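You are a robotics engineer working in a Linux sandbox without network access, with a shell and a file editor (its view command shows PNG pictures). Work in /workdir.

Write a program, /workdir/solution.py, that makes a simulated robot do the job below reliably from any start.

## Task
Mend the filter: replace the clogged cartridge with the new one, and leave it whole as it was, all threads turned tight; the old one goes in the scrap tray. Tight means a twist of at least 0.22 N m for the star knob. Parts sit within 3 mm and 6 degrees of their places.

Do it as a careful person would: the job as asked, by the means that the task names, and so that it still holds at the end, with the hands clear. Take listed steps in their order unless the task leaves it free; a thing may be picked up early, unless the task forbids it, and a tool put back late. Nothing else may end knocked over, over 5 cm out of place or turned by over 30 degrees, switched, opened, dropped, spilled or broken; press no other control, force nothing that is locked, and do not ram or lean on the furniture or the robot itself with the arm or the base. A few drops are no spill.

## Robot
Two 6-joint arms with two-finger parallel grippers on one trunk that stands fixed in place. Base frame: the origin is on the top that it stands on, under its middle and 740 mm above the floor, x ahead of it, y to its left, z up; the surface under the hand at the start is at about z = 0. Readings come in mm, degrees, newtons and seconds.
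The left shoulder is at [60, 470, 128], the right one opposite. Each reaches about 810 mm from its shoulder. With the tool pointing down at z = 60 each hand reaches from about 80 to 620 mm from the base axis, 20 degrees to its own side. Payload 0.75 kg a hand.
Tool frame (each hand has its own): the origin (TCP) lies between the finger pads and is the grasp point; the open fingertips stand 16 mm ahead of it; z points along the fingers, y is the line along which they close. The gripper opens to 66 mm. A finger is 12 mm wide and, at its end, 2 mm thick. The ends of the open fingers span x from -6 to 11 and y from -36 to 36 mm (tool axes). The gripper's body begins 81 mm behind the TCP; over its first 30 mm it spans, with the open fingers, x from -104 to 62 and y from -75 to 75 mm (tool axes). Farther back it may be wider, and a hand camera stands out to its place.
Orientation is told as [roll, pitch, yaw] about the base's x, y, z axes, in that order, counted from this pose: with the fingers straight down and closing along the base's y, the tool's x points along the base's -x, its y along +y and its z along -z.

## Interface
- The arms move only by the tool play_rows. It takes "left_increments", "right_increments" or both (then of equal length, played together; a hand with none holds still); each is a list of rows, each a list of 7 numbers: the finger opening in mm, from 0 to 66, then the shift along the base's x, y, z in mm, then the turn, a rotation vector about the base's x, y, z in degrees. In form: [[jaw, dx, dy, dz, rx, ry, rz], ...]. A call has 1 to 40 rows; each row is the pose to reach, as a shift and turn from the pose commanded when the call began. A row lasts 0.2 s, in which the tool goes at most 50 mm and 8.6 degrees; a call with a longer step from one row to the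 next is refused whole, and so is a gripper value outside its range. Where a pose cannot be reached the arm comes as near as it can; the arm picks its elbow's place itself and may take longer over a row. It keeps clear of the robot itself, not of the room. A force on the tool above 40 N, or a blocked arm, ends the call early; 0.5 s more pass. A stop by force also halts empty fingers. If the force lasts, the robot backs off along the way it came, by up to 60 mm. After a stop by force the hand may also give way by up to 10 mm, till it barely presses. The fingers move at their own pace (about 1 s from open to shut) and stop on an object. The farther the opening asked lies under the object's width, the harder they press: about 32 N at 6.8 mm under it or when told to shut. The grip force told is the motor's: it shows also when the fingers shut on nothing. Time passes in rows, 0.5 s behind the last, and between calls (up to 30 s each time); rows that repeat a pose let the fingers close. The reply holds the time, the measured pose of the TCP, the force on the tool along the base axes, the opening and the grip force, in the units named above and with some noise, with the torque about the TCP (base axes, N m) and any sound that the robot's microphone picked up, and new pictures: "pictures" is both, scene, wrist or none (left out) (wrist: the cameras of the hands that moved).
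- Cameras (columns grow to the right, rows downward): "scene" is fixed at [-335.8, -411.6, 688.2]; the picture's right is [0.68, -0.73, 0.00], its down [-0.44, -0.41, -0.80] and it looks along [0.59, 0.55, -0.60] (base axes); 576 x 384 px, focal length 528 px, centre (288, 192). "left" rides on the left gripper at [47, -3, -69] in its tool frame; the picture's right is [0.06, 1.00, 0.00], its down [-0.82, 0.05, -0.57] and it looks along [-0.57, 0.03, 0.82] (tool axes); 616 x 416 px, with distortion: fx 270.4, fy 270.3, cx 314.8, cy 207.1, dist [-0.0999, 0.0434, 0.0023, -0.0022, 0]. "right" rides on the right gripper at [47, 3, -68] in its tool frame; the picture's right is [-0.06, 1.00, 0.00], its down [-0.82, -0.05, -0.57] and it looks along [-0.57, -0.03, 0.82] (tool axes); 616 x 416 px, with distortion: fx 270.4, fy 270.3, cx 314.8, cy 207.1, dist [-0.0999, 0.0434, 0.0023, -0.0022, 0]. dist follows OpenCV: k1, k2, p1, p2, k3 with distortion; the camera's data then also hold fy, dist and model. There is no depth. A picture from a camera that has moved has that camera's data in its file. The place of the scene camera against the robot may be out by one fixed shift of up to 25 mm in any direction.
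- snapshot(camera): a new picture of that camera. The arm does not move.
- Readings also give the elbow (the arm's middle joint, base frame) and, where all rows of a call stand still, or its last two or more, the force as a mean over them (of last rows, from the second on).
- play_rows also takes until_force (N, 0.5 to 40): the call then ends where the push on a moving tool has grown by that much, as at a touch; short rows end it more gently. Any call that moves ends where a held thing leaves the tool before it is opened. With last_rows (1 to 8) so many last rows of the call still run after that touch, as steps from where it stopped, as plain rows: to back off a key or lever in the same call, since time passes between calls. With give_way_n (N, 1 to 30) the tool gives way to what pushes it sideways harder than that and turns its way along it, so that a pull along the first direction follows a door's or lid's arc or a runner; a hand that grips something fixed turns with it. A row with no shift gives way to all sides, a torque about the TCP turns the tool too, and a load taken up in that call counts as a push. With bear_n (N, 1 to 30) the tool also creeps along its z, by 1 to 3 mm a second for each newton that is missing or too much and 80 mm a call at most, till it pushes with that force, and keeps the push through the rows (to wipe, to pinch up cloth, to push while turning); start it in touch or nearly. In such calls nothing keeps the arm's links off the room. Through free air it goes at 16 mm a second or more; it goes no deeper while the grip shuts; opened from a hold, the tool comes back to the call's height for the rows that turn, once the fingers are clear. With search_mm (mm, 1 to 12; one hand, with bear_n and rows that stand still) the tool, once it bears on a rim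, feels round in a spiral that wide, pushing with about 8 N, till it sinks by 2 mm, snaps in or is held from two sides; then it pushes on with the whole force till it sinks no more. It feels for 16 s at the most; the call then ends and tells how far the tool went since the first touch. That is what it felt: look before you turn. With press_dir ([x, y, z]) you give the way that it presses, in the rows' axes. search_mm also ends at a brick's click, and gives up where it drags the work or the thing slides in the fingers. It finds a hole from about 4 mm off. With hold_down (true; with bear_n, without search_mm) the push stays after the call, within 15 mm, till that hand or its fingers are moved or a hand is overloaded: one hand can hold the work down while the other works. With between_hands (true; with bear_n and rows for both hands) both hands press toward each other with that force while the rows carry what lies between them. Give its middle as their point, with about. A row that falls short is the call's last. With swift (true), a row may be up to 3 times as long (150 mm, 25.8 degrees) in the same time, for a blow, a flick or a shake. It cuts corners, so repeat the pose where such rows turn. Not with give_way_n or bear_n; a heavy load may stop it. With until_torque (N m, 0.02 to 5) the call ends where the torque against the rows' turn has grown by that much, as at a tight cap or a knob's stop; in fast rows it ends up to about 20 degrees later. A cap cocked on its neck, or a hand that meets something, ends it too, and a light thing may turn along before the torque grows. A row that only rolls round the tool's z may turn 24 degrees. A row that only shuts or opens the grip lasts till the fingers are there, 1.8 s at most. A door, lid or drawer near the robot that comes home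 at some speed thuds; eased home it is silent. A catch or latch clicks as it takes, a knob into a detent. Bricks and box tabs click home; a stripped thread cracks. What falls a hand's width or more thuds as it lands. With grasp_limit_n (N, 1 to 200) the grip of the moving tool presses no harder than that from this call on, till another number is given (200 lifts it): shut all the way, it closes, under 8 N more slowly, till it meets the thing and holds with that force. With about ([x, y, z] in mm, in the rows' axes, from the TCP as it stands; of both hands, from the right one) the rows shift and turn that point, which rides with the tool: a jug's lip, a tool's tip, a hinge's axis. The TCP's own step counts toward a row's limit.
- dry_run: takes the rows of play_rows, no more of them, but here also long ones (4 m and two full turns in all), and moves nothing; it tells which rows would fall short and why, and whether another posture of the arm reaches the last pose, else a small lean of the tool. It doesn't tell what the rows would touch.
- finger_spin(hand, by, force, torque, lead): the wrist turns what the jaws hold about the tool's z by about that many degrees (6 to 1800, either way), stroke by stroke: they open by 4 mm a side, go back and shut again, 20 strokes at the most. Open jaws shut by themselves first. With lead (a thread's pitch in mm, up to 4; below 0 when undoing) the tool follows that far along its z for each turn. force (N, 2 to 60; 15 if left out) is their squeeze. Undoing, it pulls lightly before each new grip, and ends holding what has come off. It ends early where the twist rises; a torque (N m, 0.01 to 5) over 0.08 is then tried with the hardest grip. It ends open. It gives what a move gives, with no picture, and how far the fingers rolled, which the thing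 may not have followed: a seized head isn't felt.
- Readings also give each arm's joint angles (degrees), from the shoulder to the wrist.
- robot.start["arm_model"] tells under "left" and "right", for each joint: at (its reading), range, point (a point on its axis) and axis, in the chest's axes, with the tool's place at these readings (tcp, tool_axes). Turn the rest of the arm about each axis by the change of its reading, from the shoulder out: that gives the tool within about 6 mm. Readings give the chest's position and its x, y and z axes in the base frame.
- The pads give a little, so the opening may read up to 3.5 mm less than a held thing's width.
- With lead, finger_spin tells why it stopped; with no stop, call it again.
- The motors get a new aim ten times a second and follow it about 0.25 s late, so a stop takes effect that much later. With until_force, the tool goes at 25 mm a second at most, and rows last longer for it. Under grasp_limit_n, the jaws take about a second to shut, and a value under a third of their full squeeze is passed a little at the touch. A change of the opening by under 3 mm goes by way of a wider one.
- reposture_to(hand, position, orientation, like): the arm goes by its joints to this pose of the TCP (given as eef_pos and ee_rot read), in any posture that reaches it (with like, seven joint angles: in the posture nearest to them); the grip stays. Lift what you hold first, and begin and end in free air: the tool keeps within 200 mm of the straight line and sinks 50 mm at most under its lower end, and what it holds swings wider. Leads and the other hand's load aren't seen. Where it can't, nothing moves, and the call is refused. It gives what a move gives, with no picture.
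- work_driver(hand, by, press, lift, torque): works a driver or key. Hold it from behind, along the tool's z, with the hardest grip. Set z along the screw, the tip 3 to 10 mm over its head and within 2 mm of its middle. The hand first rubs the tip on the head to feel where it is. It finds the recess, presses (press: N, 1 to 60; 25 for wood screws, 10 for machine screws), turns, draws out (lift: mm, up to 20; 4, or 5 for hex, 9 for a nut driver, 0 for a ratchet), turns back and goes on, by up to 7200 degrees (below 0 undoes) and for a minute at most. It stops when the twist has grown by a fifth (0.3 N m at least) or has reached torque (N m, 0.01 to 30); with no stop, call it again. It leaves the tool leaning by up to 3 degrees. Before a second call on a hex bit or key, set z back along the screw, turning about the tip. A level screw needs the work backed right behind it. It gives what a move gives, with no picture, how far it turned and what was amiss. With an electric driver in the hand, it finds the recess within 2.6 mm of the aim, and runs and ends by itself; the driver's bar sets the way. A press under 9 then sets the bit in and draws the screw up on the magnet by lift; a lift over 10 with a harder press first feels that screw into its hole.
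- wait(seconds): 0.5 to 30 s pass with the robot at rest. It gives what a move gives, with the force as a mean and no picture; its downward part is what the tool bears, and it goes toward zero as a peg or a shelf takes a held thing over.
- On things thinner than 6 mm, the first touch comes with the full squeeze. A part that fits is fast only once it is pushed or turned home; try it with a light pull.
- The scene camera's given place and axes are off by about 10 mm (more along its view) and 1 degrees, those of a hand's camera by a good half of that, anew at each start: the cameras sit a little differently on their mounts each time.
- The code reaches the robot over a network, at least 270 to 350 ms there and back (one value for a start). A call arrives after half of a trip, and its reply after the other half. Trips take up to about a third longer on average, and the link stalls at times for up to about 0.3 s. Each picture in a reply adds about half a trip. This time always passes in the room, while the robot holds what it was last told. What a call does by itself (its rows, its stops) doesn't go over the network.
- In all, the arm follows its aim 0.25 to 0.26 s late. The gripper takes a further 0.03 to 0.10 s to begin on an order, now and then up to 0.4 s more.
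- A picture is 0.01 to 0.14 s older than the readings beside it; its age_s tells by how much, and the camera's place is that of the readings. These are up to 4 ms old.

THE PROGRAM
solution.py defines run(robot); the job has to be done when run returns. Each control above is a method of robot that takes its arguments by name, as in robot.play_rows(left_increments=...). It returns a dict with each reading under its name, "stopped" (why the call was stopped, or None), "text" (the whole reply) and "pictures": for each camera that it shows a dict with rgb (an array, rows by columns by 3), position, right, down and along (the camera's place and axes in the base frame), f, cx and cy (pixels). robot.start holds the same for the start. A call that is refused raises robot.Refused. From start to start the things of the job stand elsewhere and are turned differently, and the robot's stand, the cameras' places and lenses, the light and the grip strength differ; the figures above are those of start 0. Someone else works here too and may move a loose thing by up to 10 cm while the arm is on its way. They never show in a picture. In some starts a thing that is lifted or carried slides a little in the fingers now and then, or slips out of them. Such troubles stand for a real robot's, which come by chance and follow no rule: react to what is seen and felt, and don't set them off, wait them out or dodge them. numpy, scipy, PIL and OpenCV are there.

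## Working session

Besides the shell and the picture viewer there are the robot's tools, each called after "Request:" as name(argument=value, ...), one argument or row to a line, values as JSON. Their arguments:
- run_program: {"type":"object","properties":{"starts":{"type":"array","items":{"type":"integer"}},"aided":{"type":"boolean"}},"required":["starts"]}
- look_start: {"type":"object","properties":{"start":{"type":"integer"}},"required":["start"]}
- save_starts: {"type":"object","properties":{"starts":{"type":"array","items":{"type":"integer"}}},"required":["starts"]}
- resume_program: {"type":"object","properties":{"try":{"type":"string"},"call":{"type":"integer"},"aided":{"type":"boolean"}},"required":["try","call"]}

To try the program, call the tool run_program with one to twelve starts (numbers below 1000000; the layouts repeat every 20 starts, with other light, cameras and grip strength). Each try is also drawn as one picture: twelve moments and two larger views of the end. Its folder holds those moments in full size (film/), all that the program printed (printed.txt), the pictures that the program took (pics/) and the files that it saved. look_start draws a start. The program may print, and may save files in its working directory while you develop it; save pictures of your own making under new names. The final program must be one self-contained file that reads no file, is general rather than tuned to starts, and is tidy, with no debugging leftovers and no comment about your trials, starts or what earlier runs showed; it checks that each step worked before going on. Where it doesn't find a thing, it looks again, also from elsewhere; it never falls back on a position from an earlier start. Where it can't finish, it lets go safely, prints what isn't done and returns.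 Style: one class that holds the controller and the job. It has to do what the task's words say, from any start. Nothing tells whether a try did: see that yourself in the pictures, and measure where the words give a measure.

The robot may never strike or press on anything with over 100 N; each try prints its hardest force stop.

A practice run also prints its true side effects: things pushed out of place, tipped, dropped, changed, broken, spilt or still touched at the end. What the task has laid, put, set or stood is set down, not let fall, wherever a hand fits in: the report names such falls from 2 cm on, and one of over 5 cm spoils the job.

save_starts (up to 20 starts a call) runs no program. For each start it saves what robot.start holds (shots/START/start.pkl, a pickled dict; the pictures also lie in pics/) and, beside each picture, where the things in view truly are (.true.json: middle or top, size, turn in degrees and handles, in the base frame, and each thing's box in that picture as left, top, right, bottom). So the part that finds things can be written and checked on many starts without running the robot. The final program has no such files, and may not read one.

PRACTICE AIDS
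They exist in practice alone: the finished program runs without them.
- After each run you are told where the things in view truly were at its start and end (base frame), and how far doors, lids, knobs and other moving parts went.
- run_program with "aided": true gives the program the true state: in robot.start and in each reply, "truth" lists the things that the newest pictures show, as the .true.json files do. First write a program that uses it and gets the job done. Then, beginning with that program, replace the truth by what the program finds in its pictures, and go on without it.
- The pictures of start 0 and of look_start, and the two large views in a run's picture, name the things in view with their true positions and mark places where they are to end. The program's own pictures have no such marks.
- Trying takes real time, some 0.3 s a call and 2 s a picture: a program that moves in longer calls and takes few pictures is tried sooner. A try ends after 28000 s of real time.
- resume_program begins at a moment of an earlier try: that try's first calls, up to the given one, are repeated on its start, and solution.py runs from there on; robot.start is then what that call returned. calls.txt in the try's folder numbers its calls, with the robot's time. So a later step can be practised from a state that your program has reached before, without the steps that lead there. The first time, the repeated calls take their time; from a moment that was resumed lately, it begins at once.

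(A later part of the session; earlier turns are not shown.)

```bash
cd /workdir/dev; wc -l main.py; sed -n 1,420p main.py
```

```text
976 main.py
"""Replaces the clogged cartridge of the oil filter with the new one.

Things are found by fitting their outlines to the edges in a picture. Each arm first learns
its own joint errors from views of the filter, and is then steered by its joints, with their
friction allowed for. Poses are 4 x 4 matrices in the base frame, in mm; angles are degrees.
"""
from itertools import groupby
from types import SimpleNamespace

import cv2
import numpy as np
from numpy.linalg import inv, norm
from scipy import ndimage
from scipy.optimize import least_squares
from scipy.spatial.transform import Rotation


def frame(shift=(0, 0, 0), turn=(0, 0, 0)):
    pose = np.eye(4)
    pose[:3, :3] = cv2.Rodrigues(np.radians(np.array(turn, float)))[0]
    pose[:3, 3] = shift
    return pose


def up(height):
    return frame((0, 0, height))


def spin(angle):
    return frame(turn=(0, 0, angle))


def tip(angle):
    return frame(turn=(0, angle, 0))


def at_height(pose, height):
    return up(height - pose[2, 3]) @ pose


def turn_of(pose):
    return Rotation.from_matrix(pose[:3, :3]).as_rotvec(degrees=True)


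def bearing(vector):
    return np.degrees(np.arctan2(vector[1], vector[0]))


def level(pose):
    return frame(pose[:3, 3]) @ spin(bearing(pose[:, 0]))


def apart(pose, other):
    return norm(pose[:2, 3] - other[:2, 3])


def best(finds):
    return max(finds, key=lambda find: find[0])


def moved(pose, points):
    return points @ pose[:3, :3].T + pose[:3, 3]


def ring(radius, count=48, lobe=0):
    angle = np.arange(count) * 2 * np.pi / count
    return (radius + lobe * np.cos(6 * angle))[:, None] * np.c_[np.cos(angle), np.sin(angle)]


def oblong(length, width):
    corners = np.array([[1, -1], [1, 1], [-1, 1], [-1, -1], [1, -1]]) * [length / 2, width / 2]
    return np.vstack([np.linspace(a, b, int(norm(b - a) / 7), endpoint=False)
                      for a, b in zip(corners, corners[1:])])


def grid(count, step):
    line = (np.arange(count) - (count - 1) / 2) * step
    return np.stack(np.meshgrid(line, line, 0, indexing="ij"), -1).reshape(-1, 3)


def fallen(part, tilt, grip, rise, **changes):
    """A part lying tilted toward x, with the point grip mm along its axis rise mm over the origin."""
    lie = up(rise) @ tip(tilt) @ up(-grip) @ spin(30)
    return SimpleNamespace(**{**vars(part), "lie": lie, "grip": rise + 8, "symmetry": 360, **changes})


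# How the inside of an outline looks beside its outside; GLINT is a thin bright line.
LIGHT, DARK, EITHER, RED, GLINT = range(5)

# Things have their origin in the middle of their foot.
#   walls: (section, bottom, top, looks), the upright walls and flat rings that show as outlines;
#       the last of the looks is that of the top edge
#   solids: (radius, bottom, top), the cylinders that hide what is behind them
#   width, grip: the width between the fingers and the height of the TCP in a grasp
#   seat, over: the foot's height in the filter, and the part that lies under it there
#   catch, play: the foot's height when the part misses the rod, and by how much it may miss it
BOWL = SimpleNamespace(
    name="filter", seat=0, symmetry=180, solids=[(41, 13, 60), (37, 60, 80)],
    walls=[(oblong(130, 220), 5, 12.4, [DARK]), (ring(42.6), 84.4, 84.4, [LIGHT]), (ring(39.4), 84.4, 84.4, [DARK])])
NEW = SimpleNamespace(
    name="new cartridge", height=90, width=54, grip=81, seat=22, over=[], catch=156, play=2.5, symmetry=0,
    solids=[(25, 1, 85), (26.8, 85.2, 86.8)],
    walls=[(ring(27, 64), 85, 90, [LIGHT, EITHER]), (ring(8, 16), 90, 90, [EITHER]), (ring(5.2, 12), 86.9, 86.9, [DARK]),
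           (ring(26.6, 32), 0, 85, [EITHER])])
OLD = SimpleNamespace(**{**vars(NEW), "name": "clogged cartridge", "grip": 84})
COVER = SimpleNamespace(
    name="cover", height=65, width=40, grip=67, seat=77, over=[NEW], catch=113.5, play=1.2, symmetry=0,
    solids=[(43.3, 8, 11), (36, 0, 35), (31, 35, 41), (18, 41, 63)],
    walls=[(ring(4.9, 16), 65, 65, [DARK]), (ring(19), 64.7, 64.7, [EITHER]), (ring(32), 42, 42, [EITHER]),
           (ring(36.9), 36, 36, [EITHER]), (ring(44), 12, 12, [LIGHT])])
KNOB = SimpleNamespace(
    name="knob", height=30, width=38, grip=27, seat=142, over=[COVER], catch=156, play=1.2, symmetry=60,
    solids=[(11, 0, 17), (17, 17, 29)], walls=[(ring(19.7, 72, lobe=1.9), 17.7, 28.6, [RED])])
TRAY = SimpleNamespace(name="tray", floor=4, symmetry=180, solids=[], walls=[(oblong(170, 140), 35, 35, [GLINT])])
TRAY_FROM_ABOVE = SimpleNamespace(**{**vars(TRAY), "walls": [(oblong(166, 136), 0, 35, [DARK]),
                                                             (oblong(160, 130)[::-1], 4, 33, [LIGHT])]})

# The ways in which parts lie after a fall.
#   leans: how far the hand leans as it first takes the part, and as it sets it down again
ROLLED = dict(height=54, leans=(0, 48), solids=[(26, 0.5, 89.5)],
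              walls=[(ring(27), 0, 90, [EITHER]), (ring(27), 5, 5, [EITHER]), (ring(27), 85, 85, [EITHER])])
STAR_AND_HUB = KNOB.walls + [(ring(11.7, 32), 0, 17.7, [RED])]
FALLEN = [
    fallen(NEW, 90, 70, 27, **ROLLED),
    fallen(OLD, 90, 70, 27, **ROLLED),
    fallen(COVER, 121, 56, 22, height=85, leans=(42, 60),
           walls=[(ring(radius), bottom, top, [EITHER])
                  for radius, bottom, top in ((37, 0, 0), (44, 7, 12), (36.9, 12, 36), (32, 42, 42), (20, 42, 64.5))]),
    fallen(KNOB, 65, 23, 20, height=40, leans=(0, 23), width=42, walls=STAR_AND_HUB),
    fallen(KNOB, 90, 23, 19, height=40, leans=(0, 42), width=42, walls=STAR_AND_HUB),
    fallen(KNOB, 180, 5, 25, leans=(0, 42), width=23, symmetry=60, walls=KNOB.walls + [(ring(4.6, 24), 0, 0, [DARK])])]

# Edges of a finger in the tool's frame, with y counted from its pad: outer, end and inner.
FINGER = np.array([[[16.38, -20.74, -25.95], [7.89, -1.7, 16.98]],
                   [[5.96, -0.33, 18.08], [-0.23, -0.27, 18.26]],
                   [[-3.13, -0.29, 13.37], [-28.17, -7.25, -55.15]]])
FINGERTIP = 18
ROD = 156
JOINTS = [0, 1, 3, 4, 5, 6]
DOWN = tip(180)
OPEN = 66
CLEAR = 168
LOW = 50
THREAD = 8
STROKE = 240
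TIGHT = 0.5
FOUND = 0.3

# How far a fit may shift (x, y, z) and turn (about x, y, z) a thing from where it is expected.
STANDING = np.array([10, 10, 3, 0.5, 0.5, 10])
HELD = np.array([5, 2, 5, 1, 8, 3])
LOOSE = np.array([15, 15, 15, 4, 4, 8])
STEADY = np.array([2, 2, 0.7, 0.15, 0.15, 1])
MOUNTED = np.array([6, 4, 6, 0.4, 0.4, 0.4])

# The likely size of an arm's errors: joints (6), height (1) and the camera's mount (6).
ARM_ERRORS = np.array([1.5, 1, 1.5, 4, 2, 4, 8, 0.7, 0.7, 1.2, 0.3, 0.3, 0.3])

# Views for calibration: (back from the filter, height, lean, roll).
TOUR = [(100, 230, 0, 0), (170, 300, 0, 0), (140, 165, 15, 0), (10, 205, 0, 80), (10, 205, 0, -80), (0, 205, 0, 0)]


class FilterRepair:
    def __init__(self, robot):
        self.robot = robot
        self.now = robot.start
        self.arms = [self.describe_arm("left", 1), self.describe_arm("right", -1)]
        self.where = {}
        self.scene_shift = np.zeros(3)

    # ---------------------------------------------------------------- kinematics

    def describe_arm(self, name, side):
        model = self.now["arm_model"][name]
        chest, tool, mount = frame(self.now["chest position"]), frame(model["tcp"]), frame((47.1, -2.8 * side, -68.8))
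        tool[:3, :3] = Rotation.from_matrix(np.transpose(model["tool_axes"])).as_matrix()
        axes, points, at, limits = (np.array(model[key])[JOINTS] for key in ("axis", "point", "at", "range"))
        return SimpleNamespace(
            name=name, side=side, axes=axes / norm(axes, axis=1)[:, None], points=moved(chest, points), at=at,
            limits=limits, tool=chest @ tool, base=at_height(frame(moved(chest, points[0])), 0),
            mount=mount @ spin(-3.43 * side) @ tip(-35.12) @ spin(90),
            errors=np.zeros(13), aim=None, jaw=OPEN, held=None, hold=None, room=None)

    @staticmethod
    def chain(arm, joints):
        """The tool's pose at these joint angles, and its Jacobian."""
        pose, axes, points = np.eye(4), [], []
        for axis, point, angle in zip(arm.axes, arm.points, joints - arm.at):
            axes.append(pose[:3, :3] @ axis)
            points.append(moved(pose, point))
            pose = pose @ frame(point, axis * angle) @ frame(-point)
        pose = pose @ arm.tool
        return pose, np.c_[np.radians(np.cross(axes, pose[:3, 3] - np.array(points))), axes].T

    def solve(self, arm, goal, joints):
        """The joint angles near these that put the tool at the goal."""
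        for _ in range(30):
            pose, jacobian = self.chain(arm, joints)
            change = np.linalg.solve(jacobian, np.r_[goal[:3, 3] - pose[:3, 3], turn_of(goal @ inv(pose))])
            joints = joints + change / max(1, norm(change) / 25)
            if norm(change) < 1e-3:
                return joints
        raise RuntimeError(f"the {arm.name} hand cannot reach {goal[:3, 3].round()}")

    def joints(self, arm):
        told = frame(self.now[f"{arm.name}_eef_pos"])
        told[:3, :3] = Rotation.from_euler("xyz", self.now[f"{arm.name}_ee_rot"], degrees=True).as_matrix()
        return self.solve(arm, told @ DOWN, np.array(self.now[f"{arm.name}_joint angles"])[JOINTS])

    def corrected(self, arm, joints, errors):
        """The true poses of tool and camera, given the errors of joints (6), height (1) and mount (6)."""
        tool = up(errors[6]) @ self.chain(arm, joints + errors[:6])[0]
        return tool, tool @ arm.mount @ frame(errors[7:10], errors[10:])

    def pose(self, arm):
        return self.corrected(arm, self.joints(arm), arm.errors)[0]

    def joints_for(self, arm, goal, near=None):
        """The readings at which the tool is truly at the goal."""
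        if near is None:
            near = np.array([-arm.side * bearing(goal[:2, 3] - arm.base[:2, 3]), 0, 80, 0, 90, 0])
        joints = self.solve(arm, up(-arm.errors[6]) @ goal, near + arm.errors[:6]) - arm.errors[:6]
        if np.any((joints < arm.limits[:, 0]) | (joints > arm.limits[:, 1])):
            raise RuntimeError(f"a joint of the {arm.name} arm would be at its end")
        return joints

    def easy(self, arm, goal):
        """Whether the arm gets there with some way to spare and the gripper clear of the trunk."""
        try:
            joints = self.joints_for(arm, goal)
        except RuntimeError:
            return False
        body = moved(goal, np.c_[oblong(166, 150) - [21, 0], np.full(88, -95)])
        return np.abs(arm.limits.T - joints).min() > 3 and joints[2] > 25 and norm(body[:, :2], axis=1).min() > 20

    @staticmethod
    def facing(arm, place):
        """An upright frame at this place, with its x pointing away from the arm's base."""
        return frame(place[:3, 3]) @ spin(bearing(place[:2, 3] - arm.base[:2, 3]))

    def upright(self, arm, place, grasp):
        """An upright pose at this place for a thing that the tool holds in this grasp."""
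        for angle in (0, 25, -25, 50, -50, 75, -75, 100, -100):
            pose = self.facing(arm, place) @ spin(angle - bearing(grasp[:2, 1]) + 90)
            if self.easy(arm, pose @ grasp):
                return pose
        raise RuntimeError(f"the {arm.name} hand cannot reach {place[:3, 3].round()}")

    # ---------------------------------------------------------------- motion

    def settle(self, arm):
        """Aims the motors at where the arm is, so that their aim is known."""
        arm.aim = self.joints(arm)
        self.now = self.robot.reposture_to(
            hand=arm.name, position=self.now[f"{arm.name}_eef_pos"], orientation=self.now[f"{arm.name}_ee_rot"],
            like=self.now[f"{arm.name}_joint angles"])

    def send(self, arm, steps, aim, **options):
        rows = [[float(value) for value in (arm.jaw, *step)] for step in steps]
        reply = self.now = self.robot.play_rows(**{f"{arm.name}_increments": rows}, **options)
        arm.aim = aim
        if reply["stopped"] or "out of reach" in reply["text"]:
            self.settle(arm)
            if not (options and "torque" in str(reply["stopped"])):
                raise RuntimeError(f"the {arm.name} arm was stopped: {reply['stopped'] or 'out of reach'}")
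        if arm.held:
            self.check_width(arm, arm.held)

    def play(self, arm, aims):
        start = self.chain(arm, arm.aim)[0]
        poses = [self.chain(arm, aim)[0] for aim in aims]
        self.send(arm, [(*(pose - start)[:3, 3], *turn_of(pose @ inv(start))) for pose in poses], aims[-1])

    @staticmethod
    def slack(joints):
        """The least and the most by which sag and friction leave each joint off its aim."""
        upper, fore, hand = np.sin(np.radians(np.cumsum(joints[[1, 2, 4]]))) * [306, 300, 60]
        return (np.array([-0.12, 0.1, 0, -0.22, -0.28, -0.15]),
                np.array([0.12, 0.0042 * (upper + fore + hand), 0.4 + 0.0025 * (fore + hand), 0.22, 0.28, 0.15]))

    def go(self, arm, goal, pace=30, trim=False):
        """Moves in a straight line, at most pace mm a row, leading each joint by its friction."""
        def on_the_way(share):
            pose = self.corrected(arm, first + share * (last - first), arm.errors)[0]
            pose[:3, 3] = (start + share * (goal - start))[:3, 3]
            return pose

        start, first, last = self.pose(arm), self.joints(arm), self.joints_for(arm, goal)
        turn = 2 * norm(turn_of(inv(start) @ on_the_way(0.5)))
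        count = int(np.ceil(1.6 * max(norm((goal - start)[:3, 3]) / pace, turn / 6))) + 1
        joints, lag, aims = first, first - arm.aim, []
        for share in (1 - np.cos(np.linspace(0, np.pi, count + 1)[1:])) / 2:
            ahead = self.joints_for(arm, on_the_way(share), joints)
            least, most = self.slack(ahead)
            if trim:
                least, most = np.minimum(least, first - arm.aim), np.maximum(most, first - arm.aim)
            lag, joints = np.clip(lag - 3 * (ahead - joints), least, most), ahead
            aims.append(joints - lag)
        aims.append(aims[-1])
        for row in range(0, len(aims), 40):
            self.play(arm, aims[row:row + 40])

    def nudge(self, arm, goal):
        """Makes a small level shift with the wrist's joints, which stick the least."""
        joints, change = self.joints(arm), np.zeros(6)
        change[3:5] = np.linalg.solve(self.chain(arm, joints)[1][:2, 3:5], (goal - self.pose(arm))[:2, 3])
        lag, (least, most) = joints - arm.aim, self.slack(joints)
        lag = np.clip(lag - 1.5 * change, np.minimum(0.6 * least, lag), np.maximum(0.6 * most, lag))
        self.play(arm, [joints + change - lag] * 2)

    def align(self, arm, goal, within=1.0):
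        for _ in range(6):
            pose = self.pose(arm)
            if abs(pose[2, 3] - goal[2, 3]) > 2.2 or apart(pose, goal) > 3 or norm(turn_of(inv(pose) @ goal)) > 2.5:
                self.go(arm, goal, pace=8, trim=True)
            elif apart(pose, goal) > within:
                self.nudge(arm, goal)
            else:
                return

    def travel(self, arm, goal):
        """Takes the empty hand up, across above the filter's height, and down."""
        start = self.pose(arm)
        if norm((goal - start)[:3, 3]) < 4 and norm(turn_of(inv(start) @ goal)) < 2:
            return
        height = max(goal[2, 3], CLEAR + FINGERTIP + 15)
        if apart(start, goal) > 40:
            if start[2, 3] < height - 5:
                self.go(arm, at_height(start, min(height, 250)), pace=20)
            if goal[2, 3] < height - 5:
                self.go(arm, at_height(goal, height))
        self.go(arm, goal)

    def roll(self, arm, angle, **options):
        """Turns the last joint alone, anticlockwise as seen from above."""
        axis = self.chain(arm, arm.aim)[1][3:, 5]
        angle *= np.sign(axis[2])
        shares = np.linspace(0, 1, int(abs(angle) / 22) + 2)[1:]
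        self.send(arm, [(0, 0, 0, *axis * angle * share) for share in shares], arm.aim + np.eye(6)[5] * angle, **options)

    def ease(self, arm):
        """Stops pushing on whatever the tool touches."""
        joints = self.joints(arm)
        aim = joints - np.mean(self.slack(joints), axis=0)
        self.play(arm, [(arm.aim + aim) / 2, aim])

    def set_jaws(self, arm, opening):
        arm.jaw = opening
        self.play(arm, [arm.aim])

    def rest(self, arm):
        self.travel(arm, arm.base @ frame((220, 0, 290)) @ DOWN)

    # ---------------------------------------------------------------- pictures

    def view_of(self, picture, camera, blanks=()):
        """A picture made ready for fitting, without what lies behind the blanks, which are polygons in space."""
        rgb = cv2.GaussianBlur(picture["rgb"].astype(np.float32), (0, 0), 0.7)
        grey, red = rgb.mean(2), (rgb[..., 0] - rgb[..., 1:].max(2)) / 2
        glint = cv2.morphologyEx(grey, cv2.MORPH_TOPHAT, np.ones((5, 5), np.uint8))
        view = SimpleNamespace(
            rgb=rgb, camera=camera, focal=np.array([picture["f"], picture.get("fy", picture["f"])]),
            centre=np.array([picture["cx"], picture["cy"]]), dist=picture.get("dist", np.zeros(5)),
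            layers=np.dstack([grey, -grey, grey, red, glint]), clear=np.pad(np.ones_like(grey, np.uint8)[6:, 6:], 3))
        for blank in blanks:
            polygon = [self.project(view, blank).astype(np.int32)]
            cv2.fillPoly(view.clear, polygon, 0)
            cv2.polylines(view.clear, polygon, True, 0, 9)
        view.slopes = self.slopes(view, 0.8)
        view.red_cast = np.median(((rgb[..., 0] + 1) / (rgb[..., 2] + 1))[view.clear > 0])
        return view

    def scene_view(self):
        picture = self.robot.snapshot(camera="scene")["pictures"]["scene"]
        camera = frame(picture["position"] + self.scene_shift)
        camera[:3, :3] = np.transpose([picture[key] for key in ("right", "down", "along")])
        return self.view_of(picture, camera)

    def hand_view(self, arm, past_load=False):
        """A picture from the hand, with the fingers blanked out, and what they hold if asked."""
        tool, camera = self.corrected(arm, self.joints(arm), arm.errors)
        finger = np.vstack([FINGER.reshape(-1, 3), [[-29, -90, -53], [14, -60, -20]]])
        finger[:, 1] -= self.now[f"{arm.name}_gripper_width"] / 2
        blanks = [moved(tool, finger * [1, side, 1]) for side in (1, -1)]
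        if past_load:
            blanks += [moved(tool @ arm.hold, np.insert(section, 2, z, axis=1))
                       for section, bottom, top, _ in arm.held.walls for z in np.linspace(bottom, top, 8)]
        return self.view_of(self.robot.snapshot(camera=arm.name)["pictures"][arm.name], camera, blanks)

    @staticmethod
    def project(view, points):
        x, y, depth = np.moveaxis(moved(inv(view.camera), points), -1, 0)
        x, y = np.clip([x, y] / np.maximum(depth, 1), -2, 2)
        k1, k2, p1, p2, k3 = view.dist
        r2 = x * x + y * y
        gain = 1 + r2 * (k1 + r2 * (k2 + r2 * k3)) + 2 * (p1 * y + p2 * x)
        return np.stack([x * gain + p2 * r2, y * gain + p1 * r2], -1) * view.focal + view.centre

    @staticmethod
    def sample(image, pixels, *layer):
        column, row = np.moveaxis(np.rint(pixels).astype(int), -1, 0)
        return image[(np.clip(row, 0, image.shape[0] - 1), np.clip(column, 0, image.shape[1] - 1), *layer)]

    @staticmethod
    def outline(thing, eye):
        """The edges that show from the eye, as rows of point (3), direction (3) and look."""
        if hasattr(thing, "edges"):
            return thing.edges
        edges = []
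        for section, bottom, top, looks in thing.walls:
            along = np.roll(section, -1, 0) - section
            middle = section + along / 2
            near = ((eye[:2] - middle) * along[:, ::-1]) @ [1, -1] > 0
            found = [(*point, z, *way, 0, look)
                     for z, look, end_shows in ((bottom, looks[0], eye[2] < bottom), (top, looks[-1], eye[2] > top))
                     for point, way in zip(middle[near != end_shows], along[near != end_shows])]
            found += [(*point, z, 0, 0, 1, looks[0]) for point in section[near != np.roll(near, 1)]
                      for z in np.arange(bottom + 8, top - 8, 5)]
            points, ways, looks = np.hsplit(np.reshape(found, (-1, 7)), [3, 6])
            outward = (np.cross(ways, points - eye) * (points - [0, 0, (bottom + top) / 2])).sum(1)
```

```bash
cd /workdir/dev; sed -n 420,720p main.py
```

```text
            outward = (np.cross(ways, points - eye) * (points - [0, 0, (bottom + top) / 2])).sum(1)
            edges.append(np.c_[points, ways * np.sign(outward)[:, None], looks])
        edges = np.vstack(edges)
        for radius, bottom, top in thing.solids:
            flat, ray = edges[:, :2], eye - edges[:, :3]
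            enter, leave = np.sort((np.array([[bottom], [top]]) - edges[:, 2]) / ray[:, 2], axis=0)
            nearest = np.clip(-(flat * ray[:, :2]).sum(1) / (ray[:, :2] ** 2).sum(1), np.maximum(enter, 0), leave)
            edges = edges[(leave <= 0) | (norm(flat + nearest[:, None] * ray[:, :2], axis=1) > radius)]
        return edges

    def expect(self, view, thing, pose):
        """The thing's edge points, their looks, their pixels and their outward normals in the picture."""
        lie = getattr(thing, "lie", np.eye(4))
        edges = self.outline(thing, (inv(pose @ lie) @ view.camera)[:3, 3])
        pixels = self.project(view, moved(pose @ lie, edges[:, :3]))
        ways = self.project(view, moved(pose @ lie, edges[:, :3] + edges[:, 3:6] / 1000)) - pixels
        normals = ways[:, ::-1] * [1, -1] / (norm(ways, axis=1)[:, None] + 1e-12)
        return moved(lie, edges[:, :3]), edges[:, 6].astype(int), pixels, normals

    @staticmethod
    def slopes(view, blur):
        """The ways in which the layers fall off, as complex numbers that near 1 in size on a plain edge."""
        down, right = np.gradient(view.layers, axis=(0, 1))
        sharp = -(right + 1j * down)
        fall = ndimage.gaussian_filter(sharp, (blur, blur, 0))
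        fall[..., GLINT] = np.sqrt(ndimage.gaussian_filter(sharp[..., GLINT] ** 2, blur + 0.5))
        return fall / (np.abs(fall) + 1.5 / blur) * view.clear[..., None]

    def agreement(self, slopes, looks, pixels, normals):
        """How well the picture bears out these edges, from about 0 to 1."""
        fall = self.sample(slopes, pixels, looks) * (normals @ [1, -1j])
        support = np.where((looks == EITHER) | (looks == GLINT), np.abs(fall.real), fall.real) - np.abs(fall.imag)
        return support.sum(-1) / np.sqrt((fall != 0).sum(-1) * len(looks) + 1)

    def match(self, view, thing, pose, reach):
        """Pairs the thing's edge points with the edges in the picture within reach pixels of them."""
        points, looks, pixels, normals = self.expect(view, thing, pose)
        steps = np.arange(-reach - 1, reach + 1.1, 0.5)
        columns, rows = np.moveaxis(pixels[:, None] + normals[:, None] * steps[:, None], -1, 0)
        looks = looks[:, None]
        profile = ndimage.map_coordinates(view.layers, np.broadcast_arrays(rows, columns, looks), order=1, mode="nearest")
        fall = profile[:, :-2] - profile[:, 2:]
        fall = np.where(looks == EITHER, np.abs(fall), fall)
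        before, here, after, steps = fall[:, :-2], fall[:, 1:-1], fall[:, 2:], steps[2:-2]
        merit = here * ((here >= before) & (here >= after) & (here > 2)) / (1 + 2 * (steps / reach) ** 2)
        offsets = steps + 0.25 * (before - after) / np.minimum(before - 2 * here + after, -1e-6)
        targets = pixels + normals * np.take_along_axis(offsets, merit.argmax(1)[:, None], 1)
        hit = (merit.max(1) > 0) & (self.sample(view.clear, targets) > 0)
        return points[hit], targets[hit], normals[hit]

    def fit(self, view, thing, guess, leeway=STANDING, reaches=(8, 5, 3, 2), pivot=0):
        """Draws a guess onto the picture's edges; gives the agreement and the pose."""
        def posed(change):
            return guess @ up(pivot) @ frame(*np.split(change * leeway, 2)) @ up(-pivot)

        def misses(change):
            return ((self.project(view, moved(posed(change), points)) - targets) * normals).sum(1)

        drawn = np.zeros(6)
        for reach in reaches:
            points, targets, normals = self.match(view, thing, posed(drawn), reach)
            for _ in range(4):
                miss = misses(drawn)
                slope = np.array([misses(drawn + step) - miss for step in np.eye(6) / 1000]) * 1000
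                weighted = slope / (1 + (4 * miss / reach) ** 2) * (2 / reach) ** 2
                drawn -= np.linalg.solve(weighted @ slope.T + np.eye(6), weighted @ miss + drawn)
        return float(self.agreement(view.slopes, *self.expect(view, thing, posed(drawn))[1:])), posed(drawn)

    def best_fit(self, view, thing, guesses, *options, **named):
        return best(self.fit(view, thing, guess, *options, **named) for guess in guesses)

    def search(self, view, thing, around, reach):
        """The best fit of a thing that stands within reach of a place, at that place's height."""
        step = 4 if thing.symmetry == 180 else 2.5
        slopes = self.slopes(view, max(0.8, 0.5 * step * view.focal[0] / norm((view.camera - around)[:3, 3])))
        tile, leads = grid(20, step), []
        for middle in grid(int(np.ceil(reach / (10 * step))), 20 * step):
            for angle in range(0, thing.symmetry or 1, 10):
                pose = frame(around[:3, 3] + middle) @ spin(angle)
                points, looks, pixels, normals = (each[::len(each) // 60 + 1] for each in self.expect(view, thing, pose))
                if not self.sample(view.clear, pixels).any():
                    break
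                scores = self.agreement(slopes, looks, self.project(view, moved(pose, points) + tile[:, None]), normals)
                leads.append((scores.max(), frame(tile[scores.argmax()]) @ pose))
        leads.sort(key=lambda lead: -lead[0])
        leads = [pose for _, pose in leads if self.right_colour(view, thing, pose)]
        score, pose = self.best_fit(view, thing, [level(around)] + leads[:8], STANDING, (6, 4, 3, 2))
        return score * self.right_colour(view, thing, pose), pose

    def right_colour(self, view, thing, pose):
        """Tells the cartridges apart: the clogged one is brown."""
        if thing is not NEW and thing is not OLD:
            return True
        cap = self.project(view, moved(pose, np.insert(ring(18, 16), 2, thing.height, axis=1)))
        red, _, blue = np.median(self.sample(view.rgb, cap), axis=0)
        return bool(red > 1.17 * view.red_cast * blue) == (thing is OLD)

    @staticmethod
    def stacked(shown, hiding=()):
        """The filter and parts on it as one thing; of the hiding parts, only what they hide counts."""
        return SimpleNamespace(
            name=BOWL.name, symmetry=BOWL.symmetry,
            walls=[(section, bottom + part.seat, top + part.seat, looks)
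                   for part in (BOWL, *shown) for section, bottom, top, looks in part.walls],
            solids=[(radius, bottom + part.seat, top + part.seat)
                    for part in (BOWL, *shown, *hiding) for radius, bottom, top in part.solids])

    # ---------------------------------------------------------------- calibration

    def calibrate_mount(self, arm):
        """Learns where the camera sits on the hand from its view of the open fingers."""
        edges = np.array([(*(a + (b - a) * share), *(b - a), DARK) for a, b in FINGER
                          for share in np.linspace(0.08, 0.92, 4 + int(norm(b - a) / 4))])
        edges[:, 1] -= self.now[f"{arm.name}_gripper_width"] / 2
        fingers = SimpleNamespace(edges=np.vstack([edges, edges * [1, -1, 1, -1, 1, -1, 1]]))
        guesses = [frame(arm.mount[:3, :3] @ (shift + [0, 0, depth]))
                   for shift in grid(3, 6) for depth in range(-24, 25, 8)]
        for _ in range(3):
            view = self.view_of(self.robot.snapshot(camera=arm.name)["pictures"][arm.name], arm.mount)
            pose = self.best_fit(view, fingers, guesses, MOUNTED, (20, 12, 6, 3, 2), arm.mount[2, 3])[1]
            score, pose = self.fit(view, fingers, pose, MOUNTED, pivot=arm.mount[2, 3])
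            if score > 0.55:
                arm.mount = inv(pose) @ arm.mount
                return
            self.roll(arm, 40)
        raise RuntimeError(f"the {arm.name} camera does not show the fingers")

    def sight_filter(self, view):
        """Fits the closed filter in a view whose camera may be out by some degrees."""
        place = self.where[BOWL.name]
        knob = self.search(view, KNOB, place @ up(KNOB.seat), 100)[1]
        middle = KNOB.seat + 23
        guesses = [frame(knob[:3, 3] + [0, 0, 23], tilt) @ spin(bearing(place[:, 0])) @ up(-middle) for tilt in grid(3, 4)]
        return self.best_fit(view, self.stacked([COVER, KNOB]), guesses, LOOSE, (14, 10, 6, 3, 2), middle)

    def learn_errors(self, arm, sightings):
        """Fits the arm's errors and the filter's place to the sightings; gives each one's misfit."""
        def place(values):
            return frame((*values[13:15], 0)) @ spin(values[15])

        def misfits(values):
            gaps = [inv(place(values) @ up(140)) @ self.corrected(arm, joints, values[:13])[1] @ seen @ up(140)
                    for joints, seen in sightings]
            return np.array([np.r_[gap[:3, 3] / 0.3, turn_of(gap) / 0.15] for gap in gaps])

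        known = self.where[BOWL.name]
        values = np.r_[arm.errors, known[:2, 3], bearing(known[:, 0])]
        values = least_squares(lambda values: np.r_[misfits(values).ravel(), values[:13] / ARM_ERRORS], values).x
        arm.errors, self.where[BOWL.name] = values[:13], place(values)
        return norm(misfits(values), axis=1)

    def calibrate(self, arm, tour):
        """Learns the arm's errors from views of the closed filter."""
        for attempt in range(3):
            sightings = []
            for back, height, lean, roll in tour:
                self.travel(arm, self.lookout(arm, self.where[BOWL.name], back, height, lean, roll + 15 * attempt))
                view = self.hand_view(arm)
                score, pose = self.sight_filter(view)
                if score > FOUND:
                    sightings.append((self.joints(arm), inv(view.camera) @ pose))
                    if self.learn_errors(arm, sightings).max() > 6:
                        sightings = sightings[-1:]
                        self.learn_errors(arm, sightings)
                elif not sightings:
                    break
            if len(sightings) >= max(3, len(tour) - 1):
                return
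        raise RuntimeError(f"the {arm.name} camera does not make out the filter")

    # ---------------------------------------------------------------- finding things

    def lookout(self, arm, place, back, height, lean=0, roll=0):
        """A pose of the tool so far before a place and so high above the table."""
        distance = apart(place, arm.base)
        ahead = np.clip(distance - back, 170, 505 - max(0, height - 205) / 2) - distance
        return self.facing(arm, at_height(place, 0)) @ frame((ahead, 0, height)) @ tip(-lean) @ spin(roll) @ DOWN

    def leads(self, arm, thing):
        """Places at which to look for a thing, the likeliest first."""
        side = frame((190, 260 * arm.side, 0))
        known = self.where.get(thing.name)
        if known is not None:
            yield known
        score, pose = self.search(self.scene_view(), thing, side, 230 if thing is TRAY else 400)
        if score > FOUND:
            yield pose
        places = [arm.base @ spin(-arm.side * angle) @ frame((radius, 0, 0))
                  for radius, angles in ((230, (-10, 30, 70)), (380, (0, 35, 70)), (520, (25, 50, 70))) for angle in angles]
        yield from sorted(places, key=lambda place: apart(place, side if known is None else known))

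    def find(self, arm, thing, *variants):
        """Looks for a thing on the table till it shows where it was just seen."""
        back, height = (60, 300) if thing is TRAY else (20, 205) if thing.name == BOWL.name else (45, 205)
        for count, place in enumerate(self.leads(arm, thing)):
            for look in range(3):
                afar = count > 0 and look == 0
                self.travel(arm, self.lookout(arm, place, *((60, 300) if afar else (back, height))))
                view = self.hand_view(arm)
                score, pose = best(self.search(view, each, at_height(place, 0), 200 if afar else 120)
                                   for each in (thing, *variants))
                if score < FOUND or thing.name != BOWL.name and apart(pose, self.where[BOWL.name]) < 60:
                    break
                self.where[thing.name] = pose
                if apart(pose, place) < 12 and not afar:
                    return view
                place = pose
        raise LookupError(f"the {thing.name} is not to be found")

    def locate_rod(self, view, parts):
        """Refines the filter's place by its plate and rim, which are one piece with the rod."""
        score, pose = self.fit(view, self.stacked([], parts), level(self.where[BOWL.name]), STEADY, (4, 3, 2), ROD)
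        self.where[BOWL.name] = level(pose @ up(ROD)) @ up(-ROD)
        return score

    def in_filter(self, arm, part):
        """Looks whether the part sits on the filter's rod."""
        with_part = self.stacked(part.over, [part]) if part is KNOB else self.stacked([*part.over, part])
        view = self.find(arm, with_part, self.stacked(part.over))
        seat = self.where[BOWL.name] @ up(part.seat + THREAD / 2 * (part is KNOB))
        score, pose = self.search(view, part, seat, 10)
        there = score > FOUND and apart(pose, seat) < 4 and abs((pose - seat)[2, 3]) < (7 if part is KNOB else 3)
        if there:
            self.where[part.name] = pose
        self.locate_rod(view, part.over + [part] * bool(there))
        return there

    def map_room(self, arm):
        """Notes how much bare table there is round the places before the resting arm."""
        view = self.hand_view(arm)
        cells = grid(161, 4) + arm.base[:3, 3] + [250, 0, 0]
        pixels = self.project(view, cells)
        edges = np.abs(self.slopes(view, 2)[..., LIGHT]) > 0.75
        bare = self.sample(ndimage.uniform_filter(edges.astype(float), 19), pixels) < 0.3
        room = 4 * ndimage.distance_transform_edt(np.pad(bare.reshape(161, 161), 1))[1:-1, 1:-1].ravel()
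        radius = norm(cells - arm.base[:3, 3], axis=1)
        usable = (self.sample(view.clear, pixels) > 0) & (radius > 200) & (radius < 285) & (np.abs(cells[:, 1]) < 530)
        arm.room = cells[usable], room[usable]

    def free_spot(self, arm):
        """The place with the most room for putting down what the hand holds."""
        if arm.held in (KNOB, COVER) and not self.near_filter(NEW):
            score, pose = self.search(self.scene_view(), NEW, at_height(self.where[NEW.name], 0), 125)
            if score > 0.5:
                self.where[NEW.name] = pose
        cells, room = arm.room
        room = np.minimum(room, 150)
        for name, pose in self.where.items():
            if name != arm.held.name:
                keep_off = {KNOB.name: 45, COVER.name: 45, BOWL.name: 160, TRAY.name: 140}.get(name, 80)
                room = np.minimum(room, 2 * (norm(cells[:, :2] - pose[:2, 3], axis=1) - keep_off))
        return frame(cells[np.argmax(room - 0.1 * np.abs(cells[:, 1]))])

    def near_filter(self, part):
        return apart(self.where[part.name], self.where[BOWL.name]) < 60

    # ---------------------------------------------------------------- handling parts

    def grasp_for(self, arm, part):
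        """The tool's pose on the part, leaning as little as lifting it over the rod allows."""
        for lean in (0,) if part is KNOB else range(0, 45, 5):
            grasp = up(part.grip - 8) @ tip(-lean) @ up(8) @ DOWN
            if self.easy(arm, self.facing(arm, self.where[BOWL.name]) @ frame((6, 0, CLEAR)) @ grasp):
                return grasp
        raise LookupError(f"the filter is out of the {arm.name} hand's reach")

    def grip_pose(self, arm, part, roll):
        """The part's pose, turned so that its y is the line along which the fingers are to close."""
        place = self.where[part.name]
        pose = (self.facing(arm, place) if roll else self.upright(arm, place, self.grasp_for(arm, part))) @ spin(roll)
        if part.symmetry:
            off = bearing((inv(pose) @ place)[:, 0])
            pose = pose @ spin(off - part.symmetry * round(off / part.symmetry))
        return pose

    def look_again(self, arm, part):
        score, pose = self.search(self.hand_view(arm), part, self.where[part.name], 10)
        if score < FOUND or apart(pose, self.where[part.name]) > 8:
            raise RuntimeError("it is not where it was")
        self.where[part.name] = pose

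    def approach(self, arm, part, roll=0):
        """Brings the open fingers down round the part."""
        grasp = self.grasp_for(arm, part)
        arm.jaw = OPEN
        self.travel(arm, up(part.height - part.grip + FINGERTIP + 15) @ self.grip_pose(arm, part, roll) @ grasp)
        self.look_again(arm, part)
        goal = self.grip_pose(arm, part, roll) @ grasp
        self.align(arm, at_height(goal, self.pose(arm)[2, 3]), within=2)
        self.go(arm, goal, pace=8)

    def close_on(self, arm, part, roll=0):
        """Centres the open fingers on the part and shuts them."""
        self.look_again(arm, part)
        pose = self.grip_pose(arm, part, roll)
        self.align(arm, pose @ self.grasp_for(arm, part), within=1.2)
        self.set_jaws(arm, 0)
        self.check_width(arm, part)
        arm.hold = inv(self.pose(arm)) @ pose

    def has(self, arm, part):
```

```bash
cd /workdir/dev; sed -n 720,1000p main.py
```

```text
    def has(self, arm, part):
        return -6 < self.now[f"{arm.name}_gripper_width"] - part.width < 6

    def check_width(self, arm, part):
        if not self.has(arm, part):
            raise RuntimeError("it is not between the fingers")

    def check_hold(self, arm):
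        """Measures how the held part sits in the fingers, and gives its pose."""
        part, tool = arm.held, self.pose(arm)
        view, pivot = self.hand_view(arm), part.grip - 8
        score, pose = self.fit(view, part, tool @ arm.hold, HELD, pivot=pivot)
        if score < 0.6:
            slides = [tool @ arm.hold @ frame((across, 0, pivot - down)) @ tip(angle) @ up(-pivot)
                      for across in (0, -5, 5) for down in (0, -5, 5, 10) for angle in (0, -12, 12, -25, 25)]
            other = self.best_fit(view, part, slides, HELD, pivot=pivot)
            if other[0] > score + 0.06:
                score, pose = other
        if score < FOUND:
            raise RuntimeError("it sits badly in the fingers")
        arm.hold = inv(tool) @ pose
        return pose

    def carrying(self, arm, place):
        """The tool's pose that has the held part upright at this place."""
        return self.upright(arm, place, inv(arm.hold)) @ inv(arm.hold)

    def pick_up(self, arm, part):
        """Takes the part from the filter or from the table, and lifts it clear."""
        fitted = self.near_filter(part) and self.in_filter(arm, part)
        if not fitted:
            self.find(arm, part)
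        if fitted and part is KNOB:
            self.unscrew(arm)
        else:
            self.approach(arm, part)
            self.close_on(arm, part)
        arm.held = part
        self.lift(arm)
        self.check_hold(arm)

    def headroom(self, arm, place):
        """The height at which the held part clears what stands round this place."""
        if apart(place, self.where[BOWL.name]) < 140:
            return CLEAR
        return max([LOW] + [part.height + 20 for part in (NEW, COVER)
                            if part.name != arm.held.name and apart(place, self.where[part.name]) < 110])

    def lift(self, arm):
        pose = self.pose(arm) @ arm.hold
        height = max(pose[2, 3], self.headroom(arm, pose))
        self.go(arm, at_height(pose, height) @ inv(arm.hold), pace=8 if height >= CLEAR else 15)

    def carry(self, arm, place):
        """Takes the held part to above a place, as low as the things on the way allow."""
        start = self.pose(arm) @ arm.hold
        way = [frame(point) for point in np.linspace(start[:3, 3], place[:3, 3], 40)]
        for height, (*stretch,) in groupby(way, lambda station: self.headroom(arm, station)):
            for station in (stretch[0], stretch[-1]):
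                goal = self.carrying(arm, at_height(station, height))
                if height == CLEAR and self.easy(arm, up(10) @ goal):
                    goal = up(10) @ goal
                if norm((goal - self.pose(arm))[:3, 3]) > 4:
                    self.go(arm, goal)

    def set_down(self, arm, place, above):
        """Lowers the held part till it stands at this place, lets go and draws back."""
        self.go(arm, self.carrying(arm, up(above) @ place), pace=10)
        part, height = arm.held, self.check_hold(arm)[2, 3]
        goal = self.carrying(arm, place)
        for offset in np.r_[np.arange(2, height - place[2, 3], 7)[::-1], -3, -6, -9]:
            self.go(arm, up(offset) @ goal, pace=5)
            short = self.pose(arm)[2, 3] - goal[2, 3] - offset
            if short > 4 or offset < 0 and (short > 2 or self.now[f"{arm.name}_contact_force"][2] > 7):
                break
        if abs(offset + short) > 5 and abs((self.check_hold(arm) - place)[2, 3]) > 5:
            raise RuntimeError("it does not come down where it should")
        self.where[part.name] = place
        self.let_go(arm, part)

    def let_go(self, arm, part):
        self.ease(arm)
        arm.held = None
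        self.set_jaws(arm, min(OPEN, part.width + 20))
        self.go(arm, up(40) @ self.pose(arm), pace=12)
        self.set_jaws(arm, OPEN)

    def slip_over_rod(self, arm):
        """Touches the rod with the held part, each time where its hole is then likeliest, till it goes on."""
        part, rod = arm.held, self.where[BOWL.name]
        offsets = grid(49, 0.25)
        odds = (1 + norm(offsets, axis=1) ** 2) ** -2
        for _ in range(10):
            likeliest = offsets[ndimage.gaussian_filter(odds.reshape(49, 49), 2.5).argmax()]
            goal = self.carrying(arm, frame(likeliest) @ rod @ up(part.catch + 5))
            self.go(arm, goal, pace=8)
            self.align(arm, goal, within=0.5)
            self.go(arm, up(-11) @ goal, pace=5)
            foot = (self.check_hold(arm) - rod)[:3, 3]
            if foot[2] < part.catch - 3.3:
                if norm(foot[:2]) > 5:
                    break
                return frame((*foot[:2] / 2, 0)) @ rod
            odds *= 1 - 0.85 * np.exp(-(norm((offsets - foot)[:, :2], axis=1) / part.play) ** 2)
        raise RuntimeError("it does not go over the rod")

    # ---------------------------------------------------------------- the knob's thread

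    def regrip(self, arm, turned):
        self.set_jaws(arm, KNOB.width + 18)
        self.roll(arm, -turned)

    def knob_rise(self):
        """How far the knob, as last seen, stands above its seat."""
        return (self.where[KNOB.name] - self.where[BOWL.name])[2, 3] - KNOB.seat

    def twist(self, arm):
        return self.now[f"{arm.name}_wrist_torque"][2]

    def unscrew(self, arm):
        """Turns the knob off its thread and ends holding it."""
        self.approach(arm, KNOB, -STROKE / 2)
        strokes_at_top = 0
        for _ in range(18):
            self.close_on(arm, KNOB, -STROKE / 2)
            self.roll(arm, STROKE)
            strokes_at_top += self.knob_rise() > THREAD - 1.8
            if strokes_at_top >= 2:
                start = self.pose(arm)
                self.go(arm, up(5) @ start, pace=3)
                if (self.pose(arm) - start)[2, 3] > 2 and self.now[f"{arm.name}_contact_force"][2] > -10:
                    return
                self.ease(arm)
            self.regrip(arm, STROKE)
        raise RuntimeError("it does not come off its thread")

    def tighten(self, arm):
        """Runs the knob down its thread, the last of the way in short steps, till it is tight."""
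        self.approach(arm, KNOB, STROKE / 2)
        for _ in range(18):
            self.close_on(arm, KNOB, STROKE / 2)
            self.go(arm, up(-2) @ self.pose(arm))
            step = STROKE if self.knob_rise() > 1.8 else 12
            for _ in range(STROKE // step):
                self.roll(arm, -step, until_torque=TIGHT)
                if self.twist(arm) > TIGHT:
                    self.now = self.robot.wait(seconds=1)
                if self.twist(arm) > TIGHT:
                    self.let_go(arm, KNOB)
                    return
            self.regrip(arm, -STROKE)
        raise RuntimeError("it does not get tight")

    # ---------------------------------------------------------------- the job

    def park(self, arm, part):
        if not arm.held:
            self.pick_up(arm, part)
        spot = self.free_spot(arm)
        self.carry(arm, spot)
        self.set_down(arm, spot, above=24)

    def scrap(self, arm, part):
        self.find(arm, TRAY, TRAY_FROM_ABOVE)
        tray = self.where[TRAY.name]
        self.pick_up(arm, part)
        self.carry(arm, tray)
        self.set_down(arm, at_height(level(tray), TRAY.floor), above=44)
        self.find(arm, part)
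        self.find(arm, TRAY, TRAY_FROM_ABOVE)
        if np.any(np.abs((inv(self.where[TRAY.name]) @ self.where[part.name])[:2, 3]) > [70, 55]):
            raise RuntimeError("it is not in the tray")

    def install(self, arm, part):
        if not self.in_filter(arm, part):
            self.pick_up(arm, part)
            self.carry(arm, self.where[BOWL.name])
            self.check_hold(arm)
            if self.locate_rod(self.hand_view(arm, past_load=True), part.over) < 0.0:
                raise RuntimeError("the filter is not where it was")
            self.set_down(arm, self.slip_over_rod(arm) @ up(part.seat + THREAD * (part is KNOB)), above=12 * (part is not KNOB))
            if not self.in_filter(arm, part):
                raise RuntimeError("it does not sit in its place")
        if part is KNOB:
            self.tighten(arm)
            if not self.in_filter(arm, KNOB) or self.knob_rise() > 2:
                self.pick_up(arm, KNOB)
                raise RuntimeError("it jams before it is down")

    def recover(self, arm):
        """Gets the hand empty and up, putting down whatever it still holds."""
        part, arm.held = arm.held, None
        self.ease(arm)
        if part:
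            self.where[part.name] = self.pose(arm)
            if self.has(arm, part):
                arm.held = part
                self.lift(arm)
                self.park(arm, part)
        self.set_jaws(arm, OPEN)
        self.go(arm, at_height(self.pose(arm), max(self.pose(arm)[2, 3], 205)), pace=12)

    def persist(self, step, arm, part):
        for attempt in range(6):
            try:
                if attempt:
                    self.recover(arm)
                return step(arm, part)
            except RuntimeError as trouble:
                print(f"{part.name}: {trouble}")
        raise LookupError(f"the {part.name} went wrong time and again")

    def survey(self):
        """Finds the things and calibrates the arms; gives the arm by the new cartridge, then the other."""
        views = [self.scene_view()]
        for arm in self.arms:
            self.settle(arm)
            self.rest(arm)
            self.calibrate_mount(arm)
        views.append(self.scene_view())
        for thing in (self.stacked([COVER, KNOB]), NEW):
            self.where[thing.name] = best(self.search(view, thing, frame((200, 0, 0)), 400 if thing is NEW else 240)
                                          for view in views)[1]
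        seen = self.where[BOWL.name]
        fitter, helper = sorted(self.arms, key=lambda arm: apart(arm.base, self.where[NEW.name]))
        for arm, tour in ((helper, TOUR[:3]), (fitter, TOUR)):
            self.calibrate(arm, tour)
            self.rest(arm)
            self.map_room(arm)
        self.scene_shift = (self.where[BOWL.name] - seen)[:3, 3]
        self.where.update({part.name: self.where[BOWL.name] for part in (OLD, COVER, KNOB)})
        self.find(fitter, NEW)
        return fitter, helper

    def run(self):
        to_do = ["take off the knob", "take off the cover", "put the clogged cartridge in the tray",
                 "fit the new cartridge", "refit the cover", "tighten the knob"]
        try:
            fitter, helper = self.survey()
            for step, arm, part in ((self.park, fitter, KNOB), (self.park, fitter, COVER), (self.scrap, helper, OLD),
                                    (self.install, fitter, NEW), (self.install, fitter, COVER),
                                    (self.install, fitter, KNOB)):
                self.rest(helper if arm is fitter else fitter)
                self.persist(step, arm, part)
                print("Done:", to_do.pop(0))
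        except (RuntimeError, LookupError, self.robot.Refused) as trouble:
            print(f"Stopped: {trouble}. Not done: {', '.join(to_do)}.")
        for arm in self.arms:
            try:
                self.recover(arm)
                self.rest(arm)
            except (RuntimeError, LookupError, self.robot.Refused) as trouble:
                print(f"The {arm.name} hand is not clear: {trouble}.")


def run(robot):
    FilterRepair(robot).run()
```

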